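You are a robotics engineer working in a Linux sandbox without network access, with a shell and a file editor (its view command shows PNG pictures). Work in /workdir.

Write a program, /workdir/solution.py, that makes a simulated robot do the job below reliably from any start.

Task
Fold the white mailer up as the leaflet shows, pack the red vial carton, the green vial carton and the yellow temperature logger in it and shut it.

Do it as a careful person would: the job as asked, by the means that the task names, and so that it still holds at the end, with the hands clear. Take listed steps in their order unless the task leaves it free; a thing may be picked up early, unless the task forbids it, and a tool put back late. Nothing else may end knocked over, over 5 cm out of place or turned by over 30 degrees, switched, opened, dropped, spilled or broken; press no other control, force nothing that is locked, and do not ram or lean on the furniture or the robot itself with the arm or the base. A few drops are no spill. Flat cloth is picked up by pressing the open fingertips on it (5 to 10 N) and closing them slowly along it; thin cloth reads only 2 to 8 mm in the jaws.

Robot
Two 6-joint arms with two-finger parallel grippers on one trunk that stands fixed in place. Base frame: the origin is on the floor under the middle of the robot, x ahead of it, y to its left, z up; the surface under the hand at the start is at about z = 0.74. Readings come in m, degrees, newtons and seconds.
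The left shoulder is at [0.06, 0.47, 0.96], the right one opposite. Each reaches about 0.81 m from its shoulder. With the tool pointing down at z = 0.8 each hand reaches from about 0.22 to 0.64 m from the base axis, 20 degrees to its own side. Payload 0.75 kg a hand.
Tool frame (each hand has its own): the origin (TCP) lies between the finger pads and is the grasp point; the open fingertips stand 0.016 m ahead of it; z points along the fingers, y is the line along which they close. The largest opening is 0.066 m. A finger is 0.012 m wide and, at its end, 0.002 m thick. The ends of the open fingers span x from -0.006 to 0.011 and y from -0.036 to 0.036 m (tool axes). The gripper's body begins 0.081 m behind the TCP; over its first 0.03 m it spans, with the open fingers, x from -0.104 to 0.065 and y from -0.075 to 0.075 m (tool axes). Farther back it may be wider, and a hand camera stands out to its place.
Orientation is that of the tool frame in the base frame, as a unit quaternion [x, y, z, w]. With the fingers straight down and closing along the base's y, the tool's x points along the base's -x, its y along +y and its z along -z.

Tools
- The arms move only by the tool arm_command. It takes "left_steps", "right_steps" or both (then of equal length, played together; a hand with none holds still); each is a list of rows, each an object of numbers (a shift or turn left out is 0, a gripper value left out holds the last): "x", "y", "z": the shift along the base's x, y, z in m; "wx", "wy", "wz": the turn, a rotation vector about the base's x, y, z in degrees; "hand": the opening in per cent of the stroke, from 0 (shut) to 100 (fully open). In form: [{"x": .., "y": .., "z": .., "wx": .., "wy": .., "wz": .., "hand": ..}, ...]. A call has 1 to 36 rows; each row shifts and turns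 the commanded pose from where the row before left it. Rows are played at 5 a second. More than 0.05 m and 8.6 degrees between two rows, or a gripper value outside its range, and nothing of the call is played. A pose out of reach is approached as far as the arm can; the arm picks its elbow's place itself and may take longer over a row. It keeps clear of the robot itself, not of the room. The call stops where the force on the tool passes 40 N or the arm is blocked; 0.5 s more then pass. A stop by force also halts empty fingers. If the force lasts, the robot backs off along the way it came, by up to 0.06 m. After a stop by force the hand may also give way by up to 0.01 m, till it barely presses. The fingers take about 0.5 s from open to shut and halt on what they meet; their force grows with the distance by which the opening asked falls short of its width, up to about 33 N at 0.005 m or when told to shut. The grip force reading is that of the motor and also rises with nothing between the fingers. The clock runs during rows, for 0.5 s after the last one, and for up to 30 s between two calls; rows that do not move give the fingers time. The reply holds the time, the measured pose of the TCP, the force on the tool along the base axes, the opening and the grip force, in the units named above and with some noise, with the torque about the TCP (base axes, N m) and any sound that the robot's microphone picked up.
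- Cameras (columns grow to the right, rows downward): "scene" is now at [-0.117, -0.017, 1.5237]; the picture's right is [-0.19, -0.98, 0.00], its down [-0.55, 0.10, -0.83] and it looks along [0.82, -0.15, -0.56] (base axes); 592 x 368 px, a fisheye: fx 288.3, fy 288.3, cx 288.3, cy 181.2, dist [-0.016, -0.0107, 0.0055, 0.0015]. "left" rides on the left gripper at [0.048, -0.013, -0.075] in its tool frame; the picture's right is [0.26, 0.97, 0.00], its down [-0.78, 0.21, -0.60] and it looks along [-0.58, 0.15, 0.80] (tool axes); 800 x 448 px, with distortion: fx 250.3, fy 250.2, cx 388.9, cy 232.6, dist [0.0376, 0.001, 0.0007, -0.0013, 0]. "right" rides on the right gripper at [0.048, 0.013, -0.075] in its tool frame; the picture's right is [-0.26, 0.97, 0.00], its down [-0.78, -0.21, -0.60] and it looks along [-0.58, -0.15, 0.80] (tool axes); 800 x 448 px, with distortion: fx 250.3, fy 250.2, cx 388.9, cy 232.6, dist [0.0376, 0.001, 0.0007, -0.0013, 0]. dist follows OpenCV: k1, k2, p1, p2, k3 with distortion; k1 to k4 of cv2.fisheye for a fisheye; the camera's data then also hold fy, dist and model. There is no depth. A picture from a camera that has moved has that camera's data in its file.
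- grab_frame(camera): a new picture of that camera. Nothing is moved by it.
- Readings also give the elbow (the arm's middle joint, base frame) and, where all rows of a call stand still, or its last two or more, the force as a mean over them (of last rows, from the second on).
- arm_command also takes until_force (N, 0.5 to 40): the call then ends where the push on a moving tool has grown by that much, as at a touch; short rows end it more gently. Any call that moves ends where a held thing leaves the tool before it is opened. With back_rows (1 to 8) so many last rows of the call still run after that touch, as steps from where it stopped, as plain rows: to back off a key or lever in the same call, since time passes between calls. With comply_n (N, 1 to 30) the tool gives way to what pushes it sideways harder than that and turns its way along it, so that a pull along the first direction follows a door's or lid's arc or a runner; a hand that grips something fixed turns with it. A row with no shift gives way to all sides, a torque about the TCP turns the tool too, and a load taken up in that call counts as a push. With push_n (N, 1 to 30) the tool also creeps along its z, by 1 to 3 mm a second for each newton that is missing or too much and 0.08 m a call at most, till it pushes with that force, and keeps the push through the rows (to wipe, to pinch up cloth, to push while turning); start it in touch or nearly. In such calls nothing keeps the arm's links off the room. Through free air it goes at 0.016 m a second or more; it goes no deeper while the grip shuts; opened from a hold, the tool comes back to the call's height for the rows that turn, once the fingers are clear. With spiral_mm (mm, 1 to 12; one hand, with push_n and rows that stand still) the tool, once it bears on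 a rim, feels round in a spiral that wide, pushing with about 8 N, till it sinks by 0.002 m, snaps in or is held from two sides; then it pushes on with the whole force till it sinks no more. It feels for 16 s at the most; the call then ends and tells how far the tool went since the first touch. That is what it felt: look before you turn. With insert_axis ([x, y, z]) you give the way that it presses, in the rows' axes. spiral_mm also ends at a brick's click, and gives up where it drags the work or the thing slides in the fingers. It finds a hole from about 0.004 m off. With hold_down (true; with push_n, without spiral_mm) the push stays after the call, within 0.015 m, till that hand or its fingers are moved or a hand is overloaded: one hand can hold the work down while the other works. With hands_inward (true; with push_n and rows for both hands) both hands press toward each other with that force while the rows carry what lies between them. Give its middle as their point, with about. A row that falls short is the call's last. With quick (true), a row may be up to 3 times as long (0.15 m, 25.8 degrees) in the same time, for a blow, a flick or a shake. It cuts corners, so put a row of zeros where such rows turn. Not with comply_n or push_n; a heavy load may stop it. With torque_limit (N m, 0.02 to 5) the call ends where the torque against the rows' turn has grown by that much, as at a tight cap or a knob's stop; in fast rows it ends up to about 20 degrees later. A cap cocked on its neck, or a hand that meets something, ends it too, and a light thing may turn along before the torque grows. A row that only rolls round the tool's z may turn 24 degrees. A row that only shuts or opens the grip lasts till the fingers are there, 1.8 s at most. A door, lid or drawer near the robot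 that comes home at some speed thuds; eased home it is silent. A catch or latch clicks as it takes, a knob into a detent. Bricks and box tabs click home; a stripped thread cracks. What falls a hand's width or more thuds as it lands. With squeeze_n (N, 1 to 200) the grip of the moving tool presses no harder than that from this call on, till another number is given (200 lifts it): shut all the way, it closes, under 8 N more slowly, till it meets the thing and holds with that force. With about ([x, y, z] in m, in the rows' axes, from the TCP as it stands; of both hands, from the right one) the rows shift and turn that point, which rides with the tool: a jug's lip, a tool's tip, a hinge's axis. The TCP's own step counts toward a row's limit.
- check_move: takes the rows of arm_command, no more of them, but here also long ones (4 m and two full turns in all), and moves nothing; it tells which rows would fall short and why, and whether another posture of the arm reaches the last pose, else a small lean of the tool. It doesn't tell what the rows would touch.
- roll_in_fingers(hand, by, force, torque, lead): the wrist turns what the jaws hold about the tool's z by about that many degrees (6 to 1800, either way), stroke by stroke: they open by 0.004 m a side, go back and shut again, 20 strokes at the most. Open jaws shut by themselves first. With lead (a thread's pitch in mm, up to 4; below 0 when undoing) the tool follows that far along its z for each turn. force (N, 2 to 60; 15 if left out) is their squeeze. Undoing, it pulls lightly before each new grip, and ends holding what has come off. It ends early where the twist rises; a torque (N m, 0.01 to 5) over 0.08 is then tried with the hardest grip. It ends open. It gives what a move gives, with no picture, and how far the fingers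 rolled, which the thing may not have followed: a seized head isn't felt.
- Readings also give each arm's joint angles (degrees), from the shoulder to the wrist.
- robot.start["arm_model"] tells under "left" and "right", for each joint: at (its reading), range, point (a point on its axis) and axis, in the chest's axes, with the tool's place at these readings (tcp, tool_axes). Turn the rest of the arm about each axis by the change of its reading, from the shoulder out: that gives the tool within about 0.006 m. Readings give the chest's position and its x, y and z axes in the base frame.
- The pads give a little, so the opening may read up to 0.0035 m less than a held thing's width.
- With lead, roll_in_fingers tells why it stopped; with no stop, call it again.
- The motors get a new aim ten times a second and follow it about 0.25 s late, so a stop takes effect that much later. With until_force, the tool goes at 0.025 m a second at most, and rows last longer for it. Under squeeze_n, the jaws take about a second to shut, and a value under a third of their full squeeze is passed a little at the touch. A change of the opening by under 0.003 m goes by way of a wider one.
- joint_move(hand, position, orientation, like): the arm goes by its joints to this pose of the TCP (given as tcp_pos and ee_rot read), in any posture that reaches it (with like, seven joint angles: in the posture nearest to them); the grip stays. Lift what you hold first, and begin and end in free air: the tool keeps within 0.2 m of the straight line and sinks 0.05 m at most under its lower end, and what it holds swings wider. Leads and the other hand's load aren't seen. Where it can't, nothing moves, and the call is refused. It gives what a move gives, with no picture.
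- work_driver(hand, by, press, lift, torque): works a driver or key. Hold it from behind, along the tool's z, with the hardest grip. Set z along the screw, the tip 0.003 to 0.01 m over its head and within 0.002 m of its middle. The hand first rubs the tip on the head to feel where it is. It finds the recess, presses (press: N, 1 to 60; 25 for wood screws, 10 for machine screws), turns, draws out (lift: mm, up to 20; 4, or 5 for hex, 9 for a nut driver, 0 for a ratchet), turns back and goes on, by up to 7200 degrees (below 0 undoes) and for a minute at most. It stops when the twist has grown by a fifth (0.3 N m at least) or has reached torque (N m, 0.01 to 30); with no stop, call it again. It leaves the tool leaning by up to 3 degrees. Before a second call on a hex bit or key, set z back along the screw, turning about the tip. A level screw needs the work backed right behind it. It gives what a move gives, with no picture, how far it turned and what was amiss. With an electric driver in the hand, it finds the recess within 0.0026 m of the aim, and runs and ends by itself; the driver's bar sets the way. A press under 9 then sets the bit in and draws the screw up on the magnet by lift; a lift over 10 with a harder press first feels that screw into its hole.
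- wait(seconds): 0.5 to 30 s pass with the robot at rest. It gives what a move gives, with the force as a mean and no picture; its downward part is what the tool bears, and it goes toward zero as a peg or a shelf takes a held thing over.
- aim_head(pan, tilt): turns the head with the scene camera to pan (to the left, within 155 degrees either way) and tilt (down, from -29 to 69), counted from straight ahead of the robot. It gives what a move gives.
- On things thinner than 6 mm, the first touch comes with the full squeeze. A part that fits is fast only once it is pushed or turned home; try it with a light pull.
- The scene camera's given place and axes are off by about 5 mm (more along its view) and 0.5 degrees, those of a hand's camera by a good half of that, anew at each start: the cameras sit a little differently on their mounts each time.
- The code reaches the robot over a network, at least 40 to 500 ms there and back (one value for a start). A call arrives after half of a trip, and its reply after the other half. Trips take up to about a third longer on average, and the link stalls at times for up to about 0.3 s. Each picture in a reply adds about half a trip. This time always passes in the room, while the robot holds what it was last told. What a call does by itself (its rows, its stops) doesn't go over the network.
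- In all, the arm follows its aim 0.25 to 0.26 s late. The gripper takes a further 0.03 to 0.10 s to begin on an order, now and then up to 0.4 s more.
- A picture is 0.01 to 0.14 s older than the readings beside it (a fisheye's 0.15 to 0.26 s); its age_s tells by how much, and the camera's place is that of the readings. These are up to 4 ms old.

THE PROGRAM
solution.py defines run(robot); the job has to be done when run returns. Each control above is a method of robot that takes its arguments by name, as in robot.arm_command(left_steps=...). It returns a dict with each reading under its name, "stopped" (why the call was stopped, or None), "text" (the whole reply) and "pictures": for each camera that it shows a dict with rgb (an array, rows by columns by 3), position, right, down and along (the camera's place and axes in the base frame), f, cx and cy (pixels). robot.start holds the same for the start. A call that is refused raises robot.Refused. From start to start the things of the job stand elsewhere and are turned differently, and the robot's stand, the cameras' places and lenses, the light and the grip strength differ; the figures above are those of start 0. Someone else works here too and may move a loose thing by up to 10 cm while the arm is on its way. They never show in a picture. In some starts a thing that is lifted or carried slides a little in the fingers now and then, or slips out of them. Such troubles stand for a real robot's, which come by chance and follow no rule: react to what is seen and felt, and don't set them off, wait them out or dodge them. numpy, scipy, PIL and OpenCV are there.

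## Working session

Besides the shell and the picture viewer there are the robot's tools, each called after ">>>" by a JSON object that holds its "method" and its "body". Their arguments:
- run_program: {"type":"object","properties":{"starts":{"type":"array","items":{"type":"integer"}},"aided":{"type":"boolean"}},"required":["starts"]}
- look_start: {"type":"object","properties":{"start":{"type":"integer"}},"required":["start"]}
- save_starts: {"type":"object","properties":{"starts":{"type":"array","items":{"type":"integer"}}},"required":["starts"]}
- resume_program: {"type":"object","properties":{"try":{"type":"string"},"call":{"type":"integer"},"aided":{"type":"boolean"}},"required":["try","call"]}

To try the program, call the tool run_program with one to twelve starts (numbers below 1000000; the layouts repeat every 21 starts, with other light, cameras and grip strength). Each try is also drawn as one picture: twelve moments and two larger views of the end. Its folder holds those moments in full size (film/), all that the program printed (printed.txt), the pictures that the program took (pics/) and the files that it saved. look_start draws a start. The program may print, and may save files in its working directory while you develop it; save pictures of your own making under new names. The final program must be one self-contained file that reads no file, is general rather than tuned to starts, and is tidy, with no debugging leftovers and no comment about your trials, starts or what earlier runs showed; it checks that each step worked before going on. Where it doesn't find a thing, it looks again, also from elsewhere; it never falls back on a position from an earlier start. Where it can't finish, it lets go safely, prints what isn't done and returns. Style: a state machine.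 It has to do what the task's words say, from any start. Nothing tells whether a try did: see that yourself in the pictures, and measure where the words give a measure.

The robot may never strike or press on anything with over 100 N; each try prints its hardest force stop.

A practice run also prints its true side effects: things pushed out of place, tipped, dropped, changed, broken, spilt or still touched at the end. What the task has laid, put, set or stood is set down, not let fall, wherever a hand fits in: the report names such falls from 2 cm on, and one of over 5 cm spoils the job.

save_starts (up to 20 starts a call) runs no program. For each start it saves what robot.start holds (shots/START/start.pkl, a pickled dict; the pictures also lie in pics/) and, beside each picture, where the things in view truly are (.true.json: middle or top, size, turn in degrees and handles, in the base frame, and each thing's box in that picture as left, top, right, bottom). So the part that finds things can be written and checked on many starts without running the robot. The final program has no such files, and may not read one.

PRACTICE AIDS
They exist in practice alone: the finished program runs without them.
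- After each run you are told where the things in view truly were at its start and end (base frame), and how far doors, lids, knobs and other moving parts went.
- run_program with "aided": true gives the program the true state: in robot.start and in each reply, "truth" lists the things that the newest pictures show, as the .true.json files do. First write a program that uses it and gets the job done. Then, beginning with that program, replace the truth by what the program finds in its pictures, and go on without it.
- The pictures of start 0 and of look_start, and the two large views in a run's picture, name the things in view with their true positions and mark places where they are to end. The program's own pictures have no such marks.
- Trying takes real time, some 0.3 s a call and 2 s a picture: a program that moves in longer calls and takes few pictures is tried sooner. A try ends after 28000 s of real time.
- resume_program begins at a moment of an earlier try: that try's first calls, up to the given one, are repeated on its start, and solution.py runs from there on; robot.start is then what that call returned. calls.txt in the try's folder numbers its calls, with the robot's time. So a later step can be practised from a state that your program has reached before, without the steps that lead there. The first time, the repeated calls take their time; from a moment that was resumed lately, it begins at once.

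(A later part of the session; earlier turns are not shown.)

>>> {"method": "run_program", "body": {"starts": [0], "aided": true}}

```text
start 0: the program ran to its end; ended at 15 s after 14 calls; force stops 0; side effects: none; picture: runs/003_start0/film.png
truly, at the start (base frame, m): white mailer middle [0.323, -0.028, 0.741], turned -106.0 degrees; red vial carton middle [0.319, 0.277, 0.756], turned -115.0 degrees; white mailer inside top [0.327, -0.029, 0.743], turned -106.0 degrees; green vial carton middle [0.436, 0.258, 0.756], turned -93.0 degrees; yellow temperature logger middle [0.35, -0.436, 0.749], turned -130.0 degrees; white mailer left wall top middle [0.367, 0.126, 0.741], turned to 0.0 degrees (shut 90.0, open 0.0); white mailer left outer wall middle [0.358, 0.092, 0.741], turned to -0.0 degrees (shut 90.0, open 0.0); white mailer left front ear middle [0.274, 0.105, 0.741], turned to -0.0 degrees (shut 90.0, open 0.0); white mailer left inner wall middle [0.377, 0.159, 0.741], turned to 0.0 degrees (shut 90.0, open 0.0); white mailer right back ear middle [0.372, -0.16, 0.741], turned to 0.0 degrees (shut 90.0, open 0.0); white mailer right outer wall middle [0.288, -0.148, 0.741], turned to -0.0 degrees (shut 90.0, open 0.0); white mailer right wall top middle [0.278, -0.181, 0.741], turned to 0.0 degrees (shut 90.0, open 0.0); white mailer left back ear middle [0.435, 0.058, 0.741], turned to 0.0 degrees (shut 90.0, open 0.0); white mailer right inner wall middle [0.269, -0.214, 0.741], turned to 0.0 degrees (shut 90.0, open 0.0); white mailer back wall middle [0.405, -0.051, 0.741], turned to -0.0 degrees (shut 90.0, open 0.0); white mailer front wall middle [0.241, -0.004, 0.741], turned to 0.0 degrees (shut 90.0, open 0.0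)
truly, at the end (base frame, m): white mailer middle [0.323, -0.028, 0.741], turned -106.0 degrees; red vial carton middle [0.319, 0.277, 0.756], turned -115.0 degrees; white mailer inside top [0.327, -0.029, 0.743], turned -106.0 degrees; green vial carton middle [0.436, 0.258, 0.756], turned -93.0 degrees; yellow temperature logger middle [0.35, -0.436, 0.749], turned -130.0 degrees; white mailer right inner wall middle [0.269, -0.214, 0.741], turned to 0.0 degrees (shut 90.0, open 0.0); white mailer left inner wall middle [0.377, 0.159, 0.741], turned to 0.0 degrees (shut 90.0, open 0.0); white mailer right wall top middle [0.278, -0.181, 0.741], turned to 0.0 degrees (shut 90.0, open 0.0); white mailer right back ear middle [0.372, -0.16, 0.741], turned to 0.0 degrees (shut 90.0, open 0.0); white mailer left wall top middle [0.367, 0.126, 0.741], turned to 0.0 degrees (shut 90.0, open 0.0); white mailer right outer wall middle [0.288, -0.148, 0.741], turned to -0.0 degrees (shut 90.0, open 0.0); white mailer right lid wing middle [0.456, -0.176, 0.741], turned to 0.0 degrees (shut 90.0, open 0.0); white mailer left front ear middle [0.274, 0.105, 0.741], turned to -0.0 degrees (shut 90.0, open 0.0); white mailer left outer wall middle [0.358, 0.092, 0.741], turned to -0.0 degrees (shut 90.0, open 0.0); white mailer right front ear middle [0.21, -0.113, 0.741], turned to -0.0 degrees (shut 90.0, open 0.0); spare grid tray middle [0.548, 0.68, 0.914], turned -90.0 degrees
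truly, parts that move: white mailer left wall top turns from 90 (shut) to 0 (open) degrees: 0 at the start, 0 to 0 on the way, 0 at the end; white mailer left outer wall turns from 90 (shut) to 0 (open) degrees: -0 at the start, -0 to -0 on the way, -0 at the end; white mailer left front ear turns from 90 (shut) to 0 (open) degrees: -0 at the start, -0 to -0 on the way, -0 at the end; white mailer left inner wall turns from 90 (shut) to 0 (open) degrees: 0 at the start, 0 to 0 on the way, 0 at the end; white mailer right back ear turns from 90 (shut) to 0 (open) degrees: 0 at the start, 0 to 0 on the way, 0 at the end; white mailer right outer wall turns from 90 (shut) to 0 (open) degrees: -0 at the start, -0 to -0 on the way, -0 at the end; white mailer right wall top turns from 90 (shut) to 0 (open) degrees: 0 at the start, 0 to 0 on the way, 0 at the end; white mailer left back ear turns from 90 (shut) to 0 (open) degrees: 0 at the start, 0 to 0 on the way, 0 at the end
0507]
left_ee_rot: [-0.002, 1.0, -0.002, -0.006]
left_wrist_force: [6.7, -3.2, 0.8]
left_ft_torque: [-0.01, -0.15, 0.07]
left_gripper_width: 0.0659
left_grasp_force: 0.1
left_joint angles: [23.7, -11.1, 0.0, 104.0, 0.5, 87.7, 23.9]
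left_elbow: [0.061, 0.4679, 1.2655]
right_tcp_pos: [0.3957, -0.0223, 0.9521]
right_ee_rot: [-0.003, 1.0, -0.005, -0.012]
right_wrist_force: [-3.1, -4.5, -3.4]
right_ft_torque: [-0.19, 0.22, -0.01]
right_gripper_width: 0.0659
right_grasp_force: 0.1
right_joint angles: [52.8, 49.6, 0.0, 32.1, 0.8, 99.5, 52.5]
right_elbow: [0.2214, -0.2552, 1.1099]
right joints allow a turn about the tool's z of: [120.0, -220.0]
chest position: [-0.0, -0.0, 0.9601]
chest axes: [[1.0, 0.0, 0.0], [0.0, 1.0, 0.0], [0.0, 0.0, 1.0]]
head pan, tilt: [0.0, 40.0]
['stopped', 'text', 'time', 'left_tcp_pos', 'left_ee_rot', 'left_wrist_force', 'left_ft_torque', 'left_gripper_width', 'left_grasp_force', 'left_joint angles', 'left_elbow', 'right_tcp_pos', 'right_ee_rot', 'right_wrist_force', 'right_ft_torque', 'right_gripper_width', 'right_grasp_force', 'right_joint angles', 'right_elbow', "right joints allow a turn about the tool's z of", 'chest position', 'chest axes', 'head pan, tilt', 'truth', 'pictures'] []
time: 14.7
left_tcp_pos: [0.3323, 0.3485, 1.0508]
left_ee_rot: [-0.002, 1.0, -0.002, -0.006]
left_wrist_force: [4.9, -2.3, 0.0]
left_ft_torque: [-0.02, -0.14, 0.03]
left_gripper_width: 0.0659
left_grasp_force: 0.0
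left_joint angles: [23.7, -11.1, 0.0, 104.0, 0.5, 87.7, 23.9]
left_elbow: [0.061, 0.4679, 1.2655]
right_tcp_pos: [0.3343, -0.3442, 1.065]
right_ee_rot: [-0.005, 1.0, 0.013, 0.006]
right_wrist_force: [9.1, 3.6, 3.8]
right_ft_torque: [0.05, -0.33, -0.04]
right_gripper_width: 0.0659
right_grasp_force: 0.0
right_joint angles: [23.9, -11.7, 0.0, 101.9, 1.1, 88.5, 23.2]
right_elbow: [0.0579, -0.4714, 1.2675]
right joints allow a turn about the tool's z of: [150.0, -190.0]
chest position: [-0.0, -0.0, 0.9601]
chest axes: [[1.0, 0.0, 0.0], [0.0, 1.0, 0.0], [0.0, 0.0, 1.0]]
head pan, tilt: [0.0, 40.0]
['stopped', 'text', 'time', 'left_tcp_pos', 'left_ee_rot', 'left_wrist_force', 'left_ft_torque', 'left_gripper_width', 'left_grasp_force', 'left_joint angles', 'left_elbow', 'right_tcp_pos', 'right_ee_rot', 'right_wrist_force', 'right_ft_torque', 'right_gripper_width', 'right_grasp_force', 'right_joint angles', 'right_elbow', "right joints allow a turn about the tool's z of", 'chest position', 'chest axes', 'head pan, tilt', 'truth', 'pictures'] []
taken
```

```bash
cd /workdir; ls -R runs/003_start0; cat runs/003_start0/calls.txt; head -5 runs/003_start0/printed.txt
```

```text
runs/003_start0:
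calls.txt
film
film.png
pics
printed.txt
solution.py

runs/003_start0/film:
00_0s.png
01_0s.png
02_6s.png
03_6s.png
04_6s.png
05_12s.png
06_12s.png
07_15s.png
08_15s.png
09_15s.png
10_15s.png
11_15s.png

runs/003_start0/pics:
000_left.json
000_left.png
000_right.json
000_right.png
000_scene.json
000_scene.png
005_right.json
005_right.png
007_right.json
007_right.png
009_right.json
009_right.png
011_right.json
011_right.png
014_right.json
014_right.png
016_scene.json
016_scene.png
1 1.2 s aim_head
2 3.4 s arm_command
3 5.7 s arm_command
4 5.8 s grab_frame
5 6.8 s arm_command
6 6.9 s grab_frame
7 8.0 s arm_command
8 8.1 s grab_frame
9 10.2 s arm_command
10 10.2 s grab_frame
11 11.5 s arm_command
12 11.6 s grab_frame
13 14.7 s arm_command
14 14.8 s grab_frame
['Refused', 'start']
time: 1.2
left_tcp_pos: [0.3303, 0.1282, 0.9985]
left_ee_rot: [0.001, 1.0, 0.005, -0.003]
left_wrist_force: [0.5, -0.1, -0.2]
```

View /workdir/runs/003_start0/film.png

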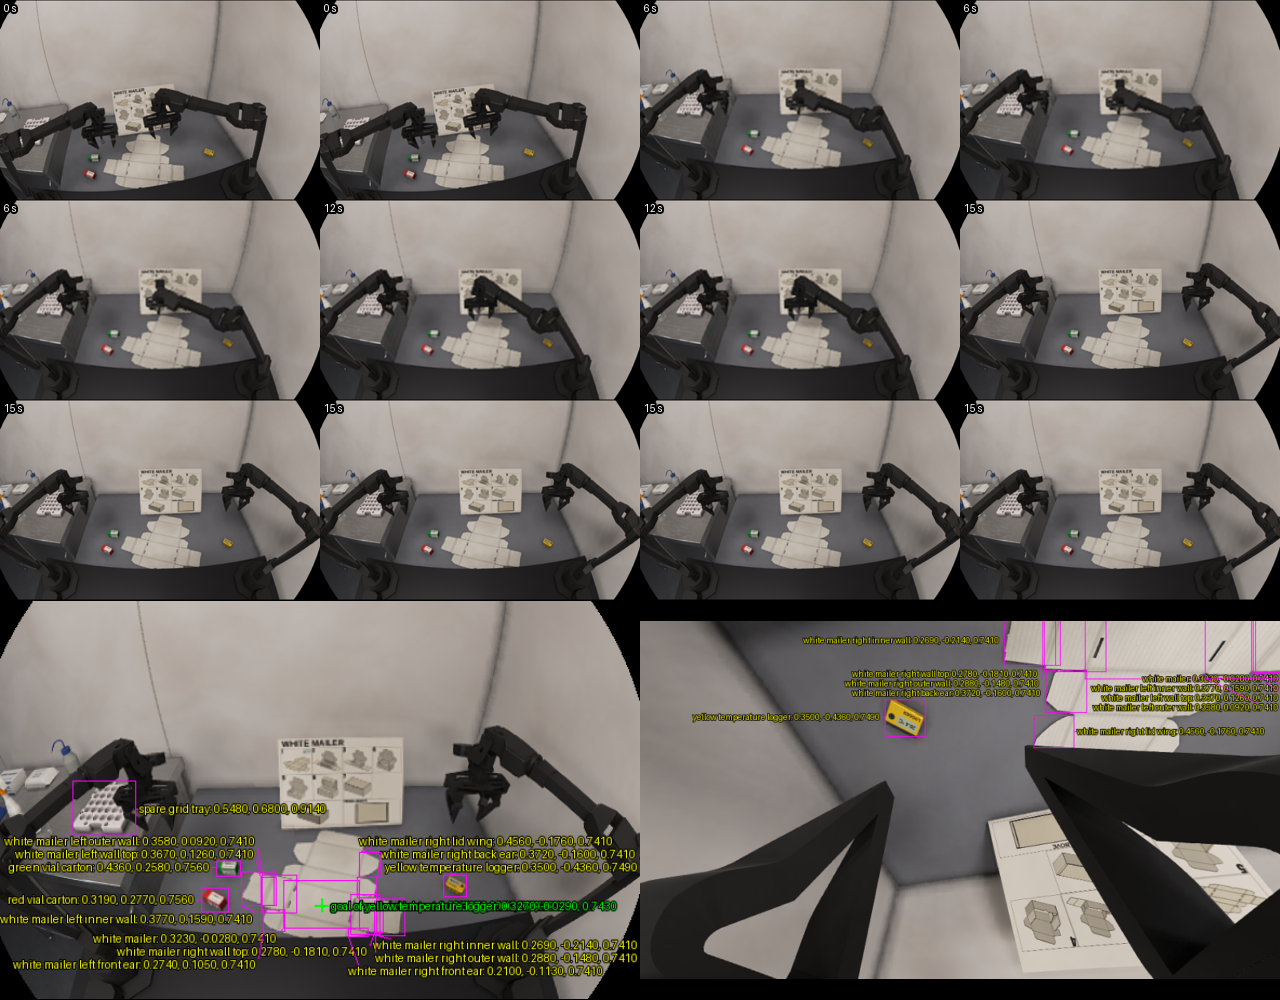

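```bash
cd /workdir; python3 -c "
import cv2,numpy as np
a=[cv2.imread(f'runs/003_start0/pics/{n}_right.png')[::-1,::-1] for n in ('005','007','009','011')]
cv2.imwrite('v/a.png',np.vstack([np.hstack(a[:2]),np.hstack(a[2:])]))
"
```

```text
(no output)
```

View /workdir/v/a.png

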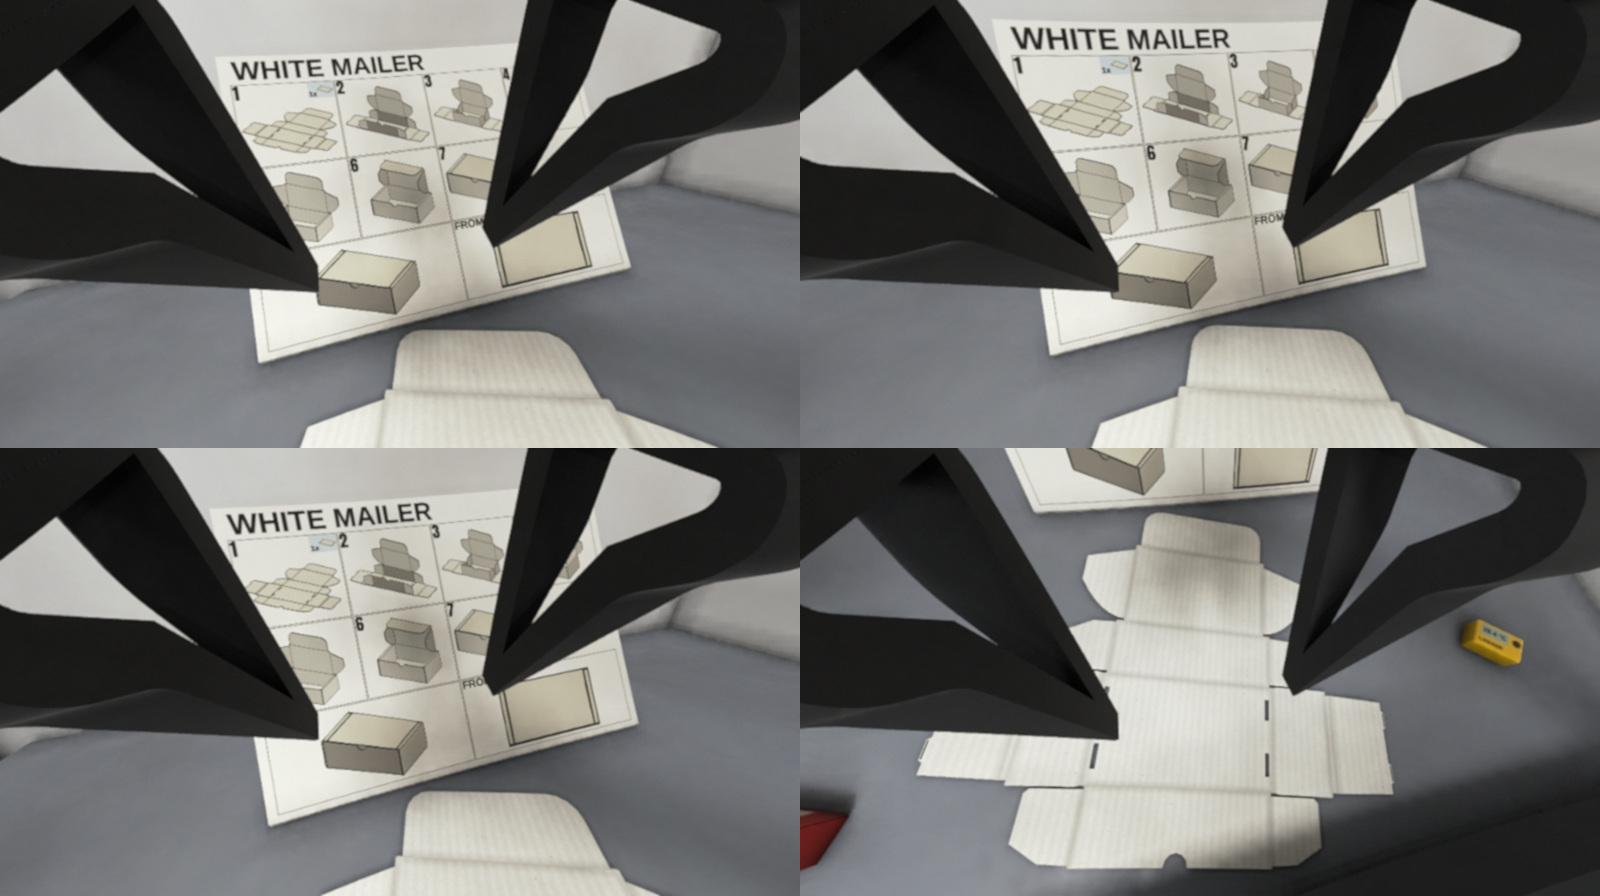

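```bash
cd /workdir; cat > solution.py <<'E'
import numpy as np, pickle
from scipy.spatial.transform import Rotation as Rot
def run(robot):
    st=robot.start
    r=robot.aim_head(pan=0,tilt=40)
    def go(side,p,R,r):
        p0=np.array(r[side+'_tcp_pos']);R0=Rot.from_quat(r[side+'_ee_rot'])
        d=np.array(p)-p0; w=(R*R0.inv()).as_rotvec(degrees=True)
        n=int(max(np.linalg.norm(d)/0.03,np.linalg.norm(w)/7))+1
        rows=[dict(x=d[0]/n,y=d[1]/n,z=d[2]/n,wx=w[0]/n,wy=w[1]/n,wz=w[2]/n)]*n
        r=robot.arm_command(**{side+'_steps':rows})
        print(r[side+'_tcp_pos'],r['stopped'])
        return r
    D=Rot.from_quat([0,1,0,0])
    r=go('left',[0.33,0.35,1.05],D,r)
    for y in (-0.09,-0.02,0.05):
        r=go('right',[0.64,y,0.97],Rot.from_euler('y',-30,degrees=True)*D,r)
        robot.grab_frame(camera='right')
    for y in (0.05,-0.02,-0.09):
        r=go('right',[0.62,y,0.90],Rot.from_euler('y',-30,degrees=True)*D,r)
        robot.grab_frame(camera='right')
    r=go('right',[0.40,-0.05,0.90],Rot.from_euler('y',30,degrees=True)*D,r)
    r=robot.arm_command(right_steps=[dict(hand=0)]*3)
    robot.grab_frame(camera='right')
    r=go('right',[0.25,-0.18,0.80],Rot.from_euler('y',0,degrees=True)*D,r)
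    robot.grab_frame(camera='right')
    r=go('right',[0.33,-0.35,1.05],D,r)
    r=robot.grab_frame(camera='scene')
E
```

```text
(no output)
```

>>> {"method": "run_program", "body": {"starts": [0]}}

```text
start 0: the program ran to its end; ended at 19 s after 21 calls; force stops 0; side effects: none; picture: runs/004_start0/film.png
truly, at the start (base frame, m): white mailer middle [0.323, -0.028, 0.741], turned -106.0 degrees; red vial carton middle [0.319, 0.277, 0.756], turned -115.0 degrees; white mailer inside top [0.327, -0.029, 0.743], turned -106.0 degrees; green vial carton middle [0.436, 0.258, 0.756], turned -93.0 degrees; yellow temperature logger middle [0.35, -0.436, 0.749], turned -130.0 degrees; white mailer left wall top middle [0.367, 0.126, 0.741], turned to 0.0 degrees (shut 90.0, open 0.0); white mailer left outer wall middle [0.358, 0.092, 0.741], turned to -0.0 degrees (shut 90.0, open 0.0); white mailer left front ear middle [0.274, 0.105, 0.741], turned to -0.0 degrees (shut 90.0, open 0.0); white mailer left inner wall middle [0.377, 0.159, 0.741], turned to 0.0 degrees (shut 90.0, open 0.0); white mailer right back ear middle [0.372, -0.16, 0.741], turned to 0.0 degrees (shut 90.0, open 0.0); white mailer right outer wall middle [0.288, -0.148, 0.741], turned to -0.0 degrees (shut 90.0, open 0.0); white mailer right wall top middle [0.278, -0.181, 0.741], turned to 0.0 degrees (shut 90.0, open 0.0); white mailer left back ear middle [0.435, 0.058, 0.741], turned to 0.0 degrees (shut 90.0, open 0.0); white mailer right inner wall middle [0.269, -0.214, 0.741], turned to 0.0 degrees (shut 90.0, open 0.0); white mailer back wall middle [0.405, -0.051, 0.741], turned to -0.0 degrees (shut 90.0, open 0.0); white mailer front wall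 middle [0.241, -0.004, 0.741], turned to 0.0 degrees (shut 90.0, open 0.0)
truly, at the end (base frame, m): white mailer middle [0.323, -0.028, 0.741], turned -106.0 degrees; red vial carton middle [0.319, 0.277, 0.756], turned -115.0 degrees; white mailer inside top [0.327, -0.029, 0.743], turned -106.0 degrees; green vial carton middle [0.436, 0.258, 0.756], turned -93.0 degrees; yellow temperature logger middle [0.35, -0.436, 0.749], turned -130.0 degrees; white mailer lid middle [0.486, -0.075, 0.741], turned to -0.0 degrees (shut 90.0, open 0.0); white mailer tuck flap middle [0.563, -0.097, 0.741], turned to -0.0 degrees (shut 90.0, open 0.0); white mailer right lid wing middle [0.456, -0.176, 0.741], turned to 0.0 degrees (shut 90.0, open 0.0); white mailer back wall middle [0.405, -0.051, 0.741], turned to -0.0 degrees (shut 90.0, open 0.0); white mailer left lid wing middle [0.515, 0.026, 0.741], turned to 0.0 degrees (shut 90.0, open 0.0); leaflet middle [0.715, -0.106, 0.873], turned -88.0 degrees; white mailer right back ear middle [0.372, -0.16, 0.741], turned to 0.0 degrees (shut 90.0, open 0.0); white mailer left back ear middle [0.435, 0.058, 0.741], turned to 0.0 degrees (shut 90.0, open 0.0); white mailer right outer wall middle [0.288, -0.148, 0.741], turned to -0.0 degrees (shut 90.0, open 0.0); white mailer left outer wall middle [0.358, 0.092, 0.741], turned to -0.0 degrees (shut 90.0, open 0.0); white mailer right wall top middle [0.278, -0.181, 0.741], turned to 0.0 degrees (shut 90.0, open 0.0)
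truly, parts that move: white mailer left wall top turns from 90 (shut) to 0 (open) degrees: 0 at the start, 0 to 0 on the way, 0 at the end; white mailer left outer wall turns from 90 (shut) to 0 (open) degrees: -0 at the start, -0 to -0 on the way, -0 at the end; white mailer left front ear turns from 90 (shut) to 0 (open) degrees: -0 at the start, -0 to -0 on the way, -0 at the end; white mailer left inner wall turns from 90 (shut) to 0 (open) degrees: 0 at the start, 0 to 0 on the way, 0 at the end; white mailer right back ear turns from 90 (shut) to 0 (open) degrees: 0 at the start, 0 to 0 on the way, 0 at the end; white mailer right outer wall turns from 90 (shut) to 0 (open) degrees: -0 at the start, -0 to -0 on the way, -0 at the end; white mailer right wall top turns from 90 (shut) to 0 (open) degrees: 0 at the start, 0 to 0 on the way, 0 at the end; white mailer left back ear turns from 90 (shut) to 0 (open) degrees: 0 at the start, 0 to 0 on the way, 0 at the end
[0.3336, 0.3469, 1.0505] None
[0.574, -0.0968, 0.9806] None
[0.5751, -0.0972, 0.9606] None
[0.577, -0.0966, 0.9539] None
[0.5773, -0.0965, 0.9512] None
[0.5777, -0.0951, 0.9487] None
[0.6148, -0.0883, 0.9143] None
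[0.581, -0.0848, 0.9035] None
[0.5163, -0.0904, 0.9014] stopped in row 12 (right hand): the arm was blocked; the commanded pose is now the measured one
[0.5163, -0.0903, 0.9016] None
```

```bash
cd /workdir; ls runs/004_start0/pics; python3 -c "
import cv2,numpy as np,glob
f=sorted(glob.glob('runs/004_start0/pics/*_right.png'))[1:]
a=[cv2.imread(n)[::-1,::-1] for n in f]
cv2.imwrite('v/a.png',np.vstack([np.hstack([a[0],a[2]]),np.hstack([a[5],a[6]]),np.hstack([a[7],a[4]])]))
"
```

```text
000_left.json
000_left.png
000_right.json
000_right.png
000_scene.json
000_scene.png
005_right.json
005_right.png
007_right.json
007_right.png
009_right.json
009_right.png
011_right.json
011_right.png
013_right.json
013_right.png
016_right.json
016_right.png
019_right.json
019_right.png
022_right.json
022_right.png
024_scene.json
024_scene.png
```

View /workdir/v/a.png

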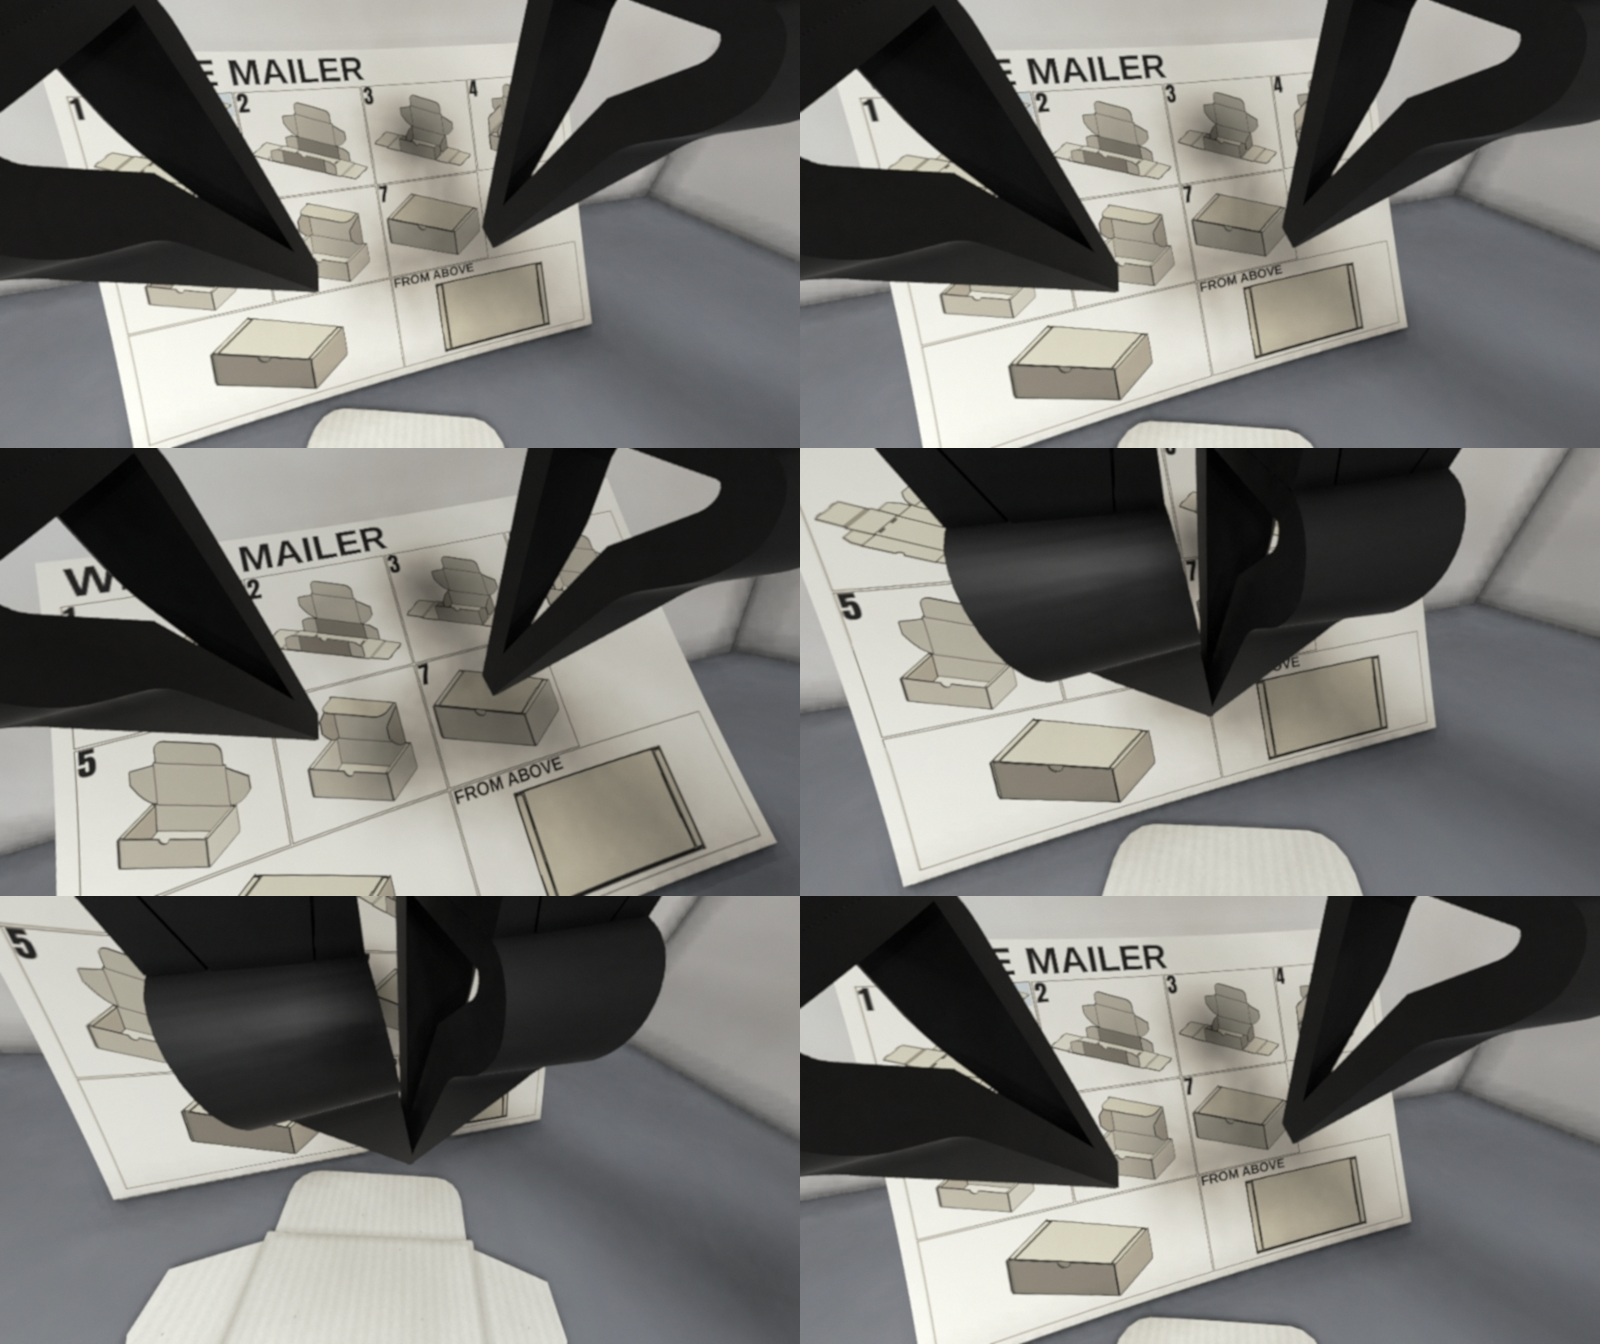

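View /workdir/runs/004_start0/film.png

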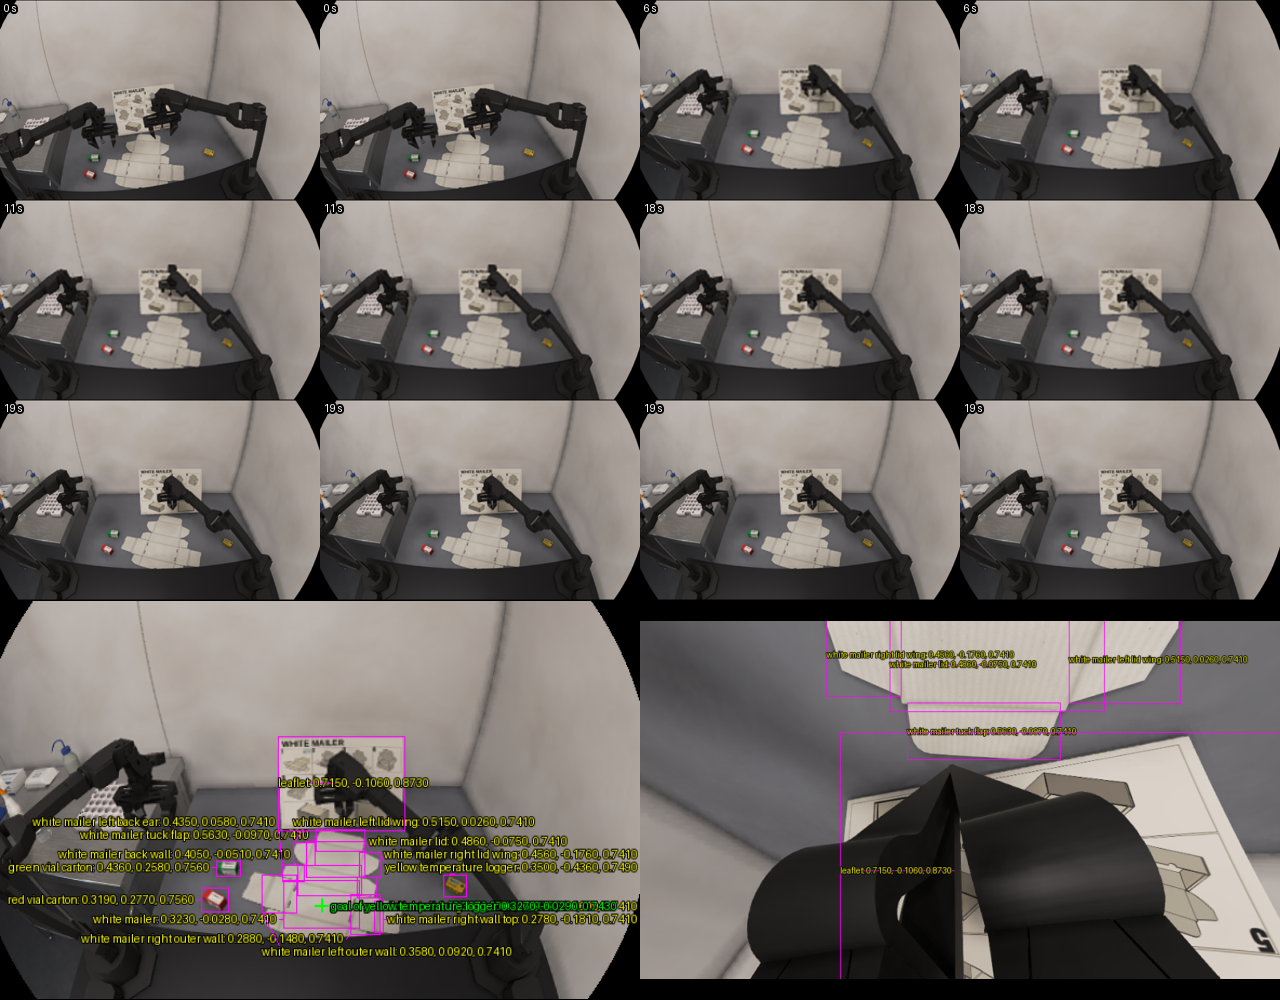

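```bash
cd /workdir; mkdir -p dev
cat > dev/lib0.py <<'E'
import numpy as np, pickle, cv2
from scipy.spatial.transform import Rotation as Rot, Slerp
np.set_printoptions(suppress=True,precision=4,linewidth=200)
DOWN=Rot.from_quat([0,1,0,0])
def Rx(a): return Rot.from_euler('x',a,degrees=True)
def Ry(a): return Rot.from_euler('y',a,degrees=True)
def Rz(a): return Rot.from_euler('z',a,degrees=True)
class Rig:
    def __init__(s,robot):
        s.robot=robot; s.r=robot.start; s.log=[]
        s.cmd={h:s.meas(h) for h in ('left','right')}
    def meas(s,h): return np.array(s.r[h+'_tcp_pos']),Rot.from_quat(s.r[h+'_ee_rot'])
    def rows(s,h,way,n):
        p0,R0=s.cmd[h]; p,R=way[:2]
        p=p0 if p is None else np.array(p,float); R=R0 if R is None else R
        d=(p-p0)/n; w=(R*R0.inv()).as_rotvec(degrees=True)/n
        row=dict(x=d[0],y=d[1],z=d[2],wx=w[0],wy=w[1],wz=w[2])
        if len(way)>2: row['hand']=way[2]
        s.cmd[h]=(p,R)
        return [row]*n
    def go(s,step=0.03,turn=7,settle=0,**kw):
        ways={h:kw.pop(h) for h in ('left','right') if h in kw}
        ways={h:(w if isinstance(w,list) else [w]) for h,w in ways.items()}
        out={h:[] for h in ways}
        for i in range(max(map(len,ways.values()))):
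            n=1
            for h,w in ways.items():
                p,R=w[i][:2]
                if p is not None: n=max(n,np.linalg.norm(np.array(p)-s.cmd[h][0])/step)
                if R is not None: n=max(n,np.degrees((R*s.cmd[h][1].inv()).magnitude())/turn)
            for h,w in ways.items(): out[h]+=s.rows(h,w[i],int(np.ceil(n)))
        for h in out: out[h]+=[{'x':0}]*settle
        N=len(next(iter(out.values())))
        for a in range(0,N,36):
            s.r=s.robot.arm_command(**{h+'_steps':o[a:a+36] for h,o in out.items()},**kw)
            if s.r['stopped']:
                print('STOP',s.r['stopped'])
                for h in out: s.cmd[h]=s.meas(h)
                break
        return s.r
    def snap(s,cam):
        r=s.robot.grab_frame(camera=cam)
        s.log.append(dict(cam=cam,pic=r['pictures'][cam],r={k:v for k,v in s.r.items() if k!='pictures'},truth=r.get('truth'),cmd={h:(c[0],c[1].as_quat()) for h,c in s.cmd.items()}))
        return r
    def save(s): pickle.dump(s.log,open('log.pkl','wb'))
E
cat > dev/e1.py <<'E'
def run(robot):
    g=Rig(robot)
    robot.aim_head(pan=0,tilt=45)
    r=robot.check_move(right_steps=[dict(x=0.3,z=-0.1),dict(x=-0.6)]); print(r['text'])
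    for h,sg in (('right',-1),('left',1)):
        o='left' if h=='right' else 'right'
        g.go(**{o:([0.33,-sg*0.35,1.05],DOWN)})
        for p,R in [([0.33,sg*0.02,0.92],Ry(30)),([0.33,sg*0.12,0.85],Ry(20)),([0.36,sg*0.0,0.88],Rx(-sg*20)*Ry(10)),([0.30,sg*0.05,0.85],Rx(-sg*40)),([0.30,sg*0.05,0.85],Rx(-sg*40)*Rz(-sg*45)),([0.30,sg*0.05,0.85],Rx(-sg*30)*Rz(-sg*90)),([0.30,sg*0.1,0.85],Rz(-sg*90)),([0.30,sg*0.15,0.83],Rz(-sg*60)),([0.28,sg*0.1,0.85],Ry(0)),([0.42,sg*0.08,0.85],Ry(0)),([0.33,sg*0.02,0.92],Ry(30))]:
            r=g.go(**{h:(p,R*DOWN)},settle=1)
            print(h,p,np.array(r[h+'_tcp_pos'])-p,(g.meas(h)[1]*(R*DOWN).inv()).as_rotvec(degrees=True),r[h+'_wrist_force'],r[h+'_joint angles'])
            g.snap(h)
    g.go(left=([0.33,0.35,1.05],DOWN))
    g.snap('scene')
    g.save()
E
cat dev/lib0.py dev/e1.py > solution.py
```

```text
(no output)
```

>>> {"method": "run_program", "body": {"starts": [0], "aided": true}}

```text
start 0: the program ran to its end; ended at 58 s after 50 calls; force stops 0; side effects: none; picture: runs/005_start0/film.png
truly, at the start (base frame, m): white mailer middle [0.323, -0.028, 0.741], turned -106.0 degrees; red vial carton middle [0.319, 0.277, 0.756], turned -115.0 degrees; white mailer inside top [0.327, -0.029, 0.743], turned -106.0 degrees; green vial carton middle [0.436, 0.258, 0.756], turned -93.0 degrees; yellow temperature logger middle [0.35, -0.436, 0.749], turned -130.0 degrees; white mailer left wall top middle [0.367, 0.126, 0.741], turned to 0.0 degrees (shut 90.0, open 0.0); white mailer left outer wall middle [0.358, 0.092, 0.741], turned to -0.0 degrees (shut 90.0, open 0.0); white mailer left front ear middle [0.274, 0.105, 0.741], turned to -0.0 degrees (shut 90.0, open 0.0);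 white mailer left inner wall middle [0.377, 0.159, 0.741], turned to 0.0 degrees (shut 90.0, open 0.0); white mailer right back ear middle [0.372, -0.16, 0.741], turned to 0.0 degrees (shut 90.0, open 0.0); white mailer right outer wall middle [0.288, -0.148, 0.741], turned to -0.0 degrees (shut 90.0, open 0.0); white mailer right wall top middle [0.278, -0.181, 0.741], turned to 0.0 degrees (shut 90.0, open 0.0); white mailer left back ear middle [0.435, 0.058, 0.741], turned to 0.0 degrees (shut 90.0, open 0.0); white mailer right inner wall middle [0.269, -0.214, 0.741], turned to 0.0 degrees (shut 90.0, open 0.0); white mailer back wall middle [0.405, -0.051, 0.741], turned to -0.0 degrees (shut 90.0, open 0.0); white mailer front wall middle [0.241, -0.004, 0.741], turned to 0.0 degrees (shut 90.0, open 0.0)
truly, at the end (base frame, m): white mailer middle [0.323, -0.028, 0.741], turned -106.0 degrees; red vial carton middle [0.319, 0.277, 0.756], turned -115.0 degrees; white mailer inside top [0.327, -0.029, 0.743], turned -106.0 degrees; green vial carton middle [0.436, 0.258, 0.756], turned -93.0 degrees; yellow temperature logger middle [0.35, -0.436, 0.749], turned -130.0 degrees; white mailer right inner wall middle [0.269, -0.214, 0.741], turned to 0.0 degrees (shut 90.0, open 0.0); white mailer right wall top middle [0.278, -0.181, 0.741], turned to 0.0 degrees (shut 90.0, open 0.0); white mailer left inner wall middle [0.377, 0.159, 0.741], turned to 0.0 degrees (shut 90.0, open 0.0); white mailer right back ear middle [0.372, -0.16, 0.741], turned to 0.0 degrees (shut 90.0, open 0.0); white mailer right outer wall middle [0.288, -0.148, 0.741], turned to -0.0 degrees (shut 90.0, open 0.0); white mailer right lid wing middle [0.456, -0.176, 0.741], turned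 to 0.0 degrees (shut 90.0, open 0.0); white mailer left wall top middle [0.367, 0.126, 0.741], turned to 0.0 degrees (shut 90.0, open 0.0); white mailer left front ear middle [0.274, 0.105, 0.741], turned to -0.0 degrees (shut 90.0, open 0.0); white mailer left outer wall middle [0.358, 0.092, 0.741], turned to -0.0 degrees (shut 90.0, open 0.0); white mailer right front ear middle [0.21, -0.113, 0.741], turned to -0.0 degrees (shut 90.0, open 0.0); spare grid tray middle [0.548, 0.68, 0.914], turned -90.0 degrees
truly, parts that move: white mailer left wall top turns from 90 (shut) to 0 (open) degrees: 0 at the start, 0 to 0 on the way, 0 at the end; white mailer left outer wall turns from 90 (shut) to 0 (open) degrees: -0 at the start, -0 to -0 on the way, -0 at the end; white mailer left front ear turns from 90 (shut) to 0 (open) degrees: -0 at the start, -0 to -0 on the way, -0 at the end; white mailer left inner wall turns from 90 (shut) to 0 (open) degrees: 0 at the start, 0 to 0 on the way, 0 at the end; white mailer right back ear turns from 90 (shut) to 0 (open) degrees: 0 at the start, 0 to 0 on the way, 0 at the end; white mailer right outer wall turns from 90 (shut) to 0 (open) degrees: -0 at the start, -0 to -0 on the way, -0 at the end; white mailer right wall top turns from 90 (shut) to 0 (open) degrees: 0 at the start, 0 to 0 on the way, 0 at the end; white mailer left back ear turns from 90 (shut) to 0 (open) degrees: 0 at the start, 0 to 0 on the way, 0 at the end
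.4] [50.4, 22.6, 0.0, 114.4, 67.2, 26.2, -6.5]
right [0.3, -0.05, 0.85] [-0.0047 -0.0051 -0.0094] [-0.5933  1.4195  0.0907] [-0.5, 2.4, -3.7] [50.3, 22.6, 0.0, 114.4, 66.8, 27.3, -51.4]
right [0.3, -0.05, 0.85] [-0.0018 -0.0055 -0.0022] [-0.3355  1.9832  0.112 ] [-4.0, -5.7, -1.3] [52.3, 22.5, 0.0, 107.6, 37.3, 32.4, -66.0]
right [0.3, -0.1, 0.85] [-0.001  -0.0043  0.0033] [ 0.4052  1.5397 -0.1621] [-6.1, -10.3, 0.6] [56.1, 25.1, 0.0, 95.7, 1.7, 59.9, -34.7]
right [0.3, -0.15, 0.83] [-0.0033 -0.0035 -0.0064] [-0.5352  2.0731  0.4138] [7.2, 8.7, -3.8] [52.6, 22.5, 0.0, 107.1, 1.6, 52.1, -8.9]
right [0.28, -0.1, 0.85] [-0.0009 -0.0044  0.003 ] [ 0.3438 -0.3438 -0.1146] [-4.4, -10.3, 0.3] [59.1, 22.9, 0.0, 99.5, -0.1, 57.2, 59.1]
right [0.42, -0.08, 0.85] [-0.0034 -0.0011  0.0021] [ 0.2292 -0.3438  0.    ] [-11.0, -12.2, -0.1] [47.5, 41.1, 0.0, 67.4, 0.0, 71.2, 47.5]
right [0.33, -0.02, 0.92] [ 0.0016 -0.0024  0.0013] [-0.1187 -0.5654 -0.4428] [-14.5, -19.3, -3.5] [50.4, 55.4, 0.0, 32.0, 24.1, 110.6, 55.8]
left [0.33, 0.02, 0.92] [0.0023 0.002  0.002 ] [-0.2134 -0.3438  0.5316] [-14.5, 18.9, -2.3] [50.3, 55.6, 0.0, 31.5, 24.3, 110.8, 55.8]
left [0.33, 0.12, 0.85] [-0.0034  0.0024 -0.0097] [1.2478 1.2041 0.4781] [9.9, -10.7, -4.5] [46.0, 35.7, 0.0, 82.6, 14.8, 77.8, 41.5]
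left [0.36, 0.0, 0.88] [-0.0009  0.0053  0.0019] [0.0401 0.2139 0.4417] [-8.6, 11.1, 1.2] [50.0, 38.5, 0.0, 69.2, 22.7, 65.2, 40.3]
left [0.3, 0.05, 0.85] [-0.0027  0.0032 -0.0105] [0.8465 1.0576 0.2249] [7.1, -7.8, -4.6] [50.5, 22.9, 0.0, 113.9, 66.0, 26.7, -5.6]
left [0.3, 0.05, 0.85] [-0.0041  0.0041 -0.0101] [ 0.6345  1.5192 -0.127 ] [0.5, -2.4, -4.3] [50.3, 22.8, 0.0, 114.1, 66.5, 27.4, -51.1]
left [0.3, 0.05, 0.85] [-0.0022  0.0042 -0.0039] [ 0.5912  1.8418 -0.3258] [-0.8, 0.2, -2.3] [52.5, 22.8, 0.0, 107.4, 37.1, 32.2, -66.1]
left [0.3, 0.1, 0.85] [-0.0004  0.0034  0.0052] [-0.2431  1.3776 -0.    ] [-6.1, 10.3, 0.2] [56.3, 25.2, 0.0, 95.2, 1.4, 60.3, -34.5]
left [0.3, 0.15, 0.83] [-0.0037  0.003  -0.0064] [ 0.6761  1.8583 -0.5128] [7.0, -8.8, -3.7] [52.8, 22.5, 0.0, 107.1, 1.3, 52.1, -8.6]
left [0.28, 0.1, 0.85] [-0.0008  0.0026  0.0044] [-0.4584 -0.2292  0.1146] [-5.1, 10.1, -0.5] [59.2, 23.0, 0.0, 99.0, 0.0, 57.6, 59.2]
left [0.42, 0.08, 0.85] [-0.0027  0.0022  0.0014] [-0.2292 -0.2292  0.1146] [-11.4, 10.8, 0.0] [47.3, 41.1, 0.0, 67.5, 0.0, 71.1, 47.4]
left [0.33, 0.02, 0.92] [0.002  0.0006 0.0007] [ 0.1483 -0.4545  0.5534] [0.5, 0.1, 2.4] [50.4, 56.3, 0.0, 30.4, 24.3, 111.3, 56.3]
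```

```bash
cd /workdir; ls runs/005_start0; head -c 2500 runs/005_start0/printed.txt; cat > tools/mont.py <<'E'
import cv2,numpy as np,glob,sys,os
# usage: mont.py rundir pattern/list cols scale
d=sys.argv[1]; sel=sys.argv[2]; cols=int(sys.argv[3]); sc=float(sys.argv[4])
f=sorted(glob.glob(d+'/pics/*.png'))
f=[n for n in f if not os.path.basename(n).startswith('000')]
if sel!='all':
    if sel in('left','right','scene'): f=[n for n in f if sel in os.path.basename(n)]
    else: f=[f[i] for i in eval(sel)]
W,H=int(800*sc),int(448*sc); a=[]
for n in f:
    im=cv2.imread(n)
    if 'scene' in n: im=im[120:300,140:460]
    else: im=im[::-1,::-1]
    im=cv2.resize(im,(W,H),interpolation=cv2.INTER_AREA if im.shape[1]>W else cv2.INTER_CUBIC)
    cv2.putText(im,os.path.basename(n)[:-4],(3,14),0,0.5,(0,255,255),1); a.append(im)
while len(a)%cols: a.append(a[0]*0)
cv2.imwrite('v/a.png',np.vstack([np.hstack(a[i:i+cols]) for i in range(0,len(a),cols)]))
E
python3 tools/mont.py runs/005_start0 "range(12)" 3 0.62
```

```text
calls.txt
film
film.png
log.pkl
pics
printed.txt
solution.py
right hand would fall short: row 1, 2 (row 1: the arm is stretched; short by 0.113 m and 0.0 degrees; another posture of the arm reaches the last pose)
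right [0.33, -0.02, 0.92] [-0.0026 -0.0015  0.0011] [ 0.3024 -0.4546 -0.1997] [-15.4, -17.9, -3.8] [50.7, 54.3, 0.0, 34.2, 24.2, 109.4, 55.2]
right [0.33, -0.12, 0.85] [-0.005  -0.0033 -0.0096] [-1.0753  1.2041 -0.1595] [10.1, 11.4, -3.5] [46.0, 35.4, 0.0, 83.1, 14.8, 77.6, 41.2]
right [0.36, -0.0, 0.88] [-0.0011 -0.0054  0.0004] [-0.2731  0.1179 -0.5545] [-8.9, -11.7, 1.1] [50.0, 38.5, 0.0, 69.4, 22.5, 65.0, 40.4]
right [0.3, -0.05, 0.85] [-0.0014 -0.0043 -0.0096] [-0.5921  0.7838 -0.8127] [8.0, 7.2, -5.4] [50.4, 22.6, 0.0, 114.4, 67.2, 26.2, -6.5]
right [0.3, -0.05, 0.85] [-0.0047 -0.0051 -0.0094] [-0.5933  1.4195  0.0907] [-0.5, 2.4, -3.7] [50.3, 22.6, 0.0, 114.4, 66.8, 27.3, -51.4]
right [0.3, -0.05, 0.85] [-0.0018 -0.0055 -0.0022] [-0.3355  1.9832  0.112 ] [-4.0, -5.7, -1.3] [52.3, 22.5, 0.0, 107.6, 37.3, 32.4, -66.0]
right [0.3, -0.1, 0.85] [-0.001  -0.0043  0.0033] [ 0.4052  1.5397 -0.1621] [-6.1, -10.3, 0.6] [56.1, 25.1, 0.0, 95.7, 1.7, 59.9, -34.7]
right [0.3, -0.15, 0.83] [-0.0033 -0.0035 -0.0064] [-0.5352  2.0731  0.4138] [7.2, 8.7, -3.8] [52.6, 22.5, 0.0, 107.1, 1.6, 52.1, -8.9]
right [0.28, -0.1, 0.85] [-0.0009 -0.0044  0.003 ] [ 0.3438 -0.3438 -0.1146] [-4.4, -10.3, 0.3] [59.1, 22.9, 0.0, 99.5, -0.1, 57.2, 59.1]
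right [0.42, -0.08, 0.85] [-0.0034 -0.0011  0.0021] [ 0.2292 -0.3438  0.    ] [-11.0, -12.2, -0.1] [47.5, 41.1, 0.0, 67.4, 0.0, 71.2, 47.5]
right [0.33, -0.02, 0.92] [ 0.0016 -0.0024  0.0013] [-0.1187 -0.5654 -0.4428] [-14.5, -19.3, -3.5] [50.4, 55.4, 0.0, 32.0, 24.1, 110.6, 55.8]
left [0.33, 0.02, 0.92] [0.0023 0.002  0.002 ] [-0.2134 -0.3438  0.5316] [-14.5, 18.9, -2.3] [50.3, 55.6, 0.0, 31.5, 24.3, 110.8, 55.8]
left [0.33, 0.12, 0.85] [-0.0034  0.0024 -0.0097] [1.2478 1.2041 0.4781] [9.9, -10.7, -4.5] [46.0, 35.7, 0.0, 82.6, 14.8, 77.8, 41.5]
left [0.36, 0.0, 0.88] [-0.0009  0.0053  0.0019] [0.0401 0.2139 0.4417] [-8.6, 11.1, 1.2] [50.0, 38.5, 0.0, 69.2, 22.7, 65.2, 40.3]
left [0.3, 0.05, 0.85] [-0.0027  0.0032 -0.0105] [0.8465 1.0576 0.2249] [7.1, -7.8, -4.6] [50.5, 22.9, 0.0, 113.9, 66.0, 26.7, -5.6]
left [0.3, 0.05, 0.85] [-0.0041  0.0041 -0.0101] [ 0.6345  1.5192 -0.127 ] [0.5, -2.4, -4.3] [50.3, 22.8, 0.0, 114.1, 66.5, 27.4, -51.1]
left [0.3, 0.05, 0.85] [-0.0022  0.0042 -0.0039] [ 0.5912  1.8418 -0.3258] [-0.8, 0.2, -2.3] [52.5, 22.8, 0.0, 107.4, 37.1, 32.2, -66.1]
left [0.3, 
```

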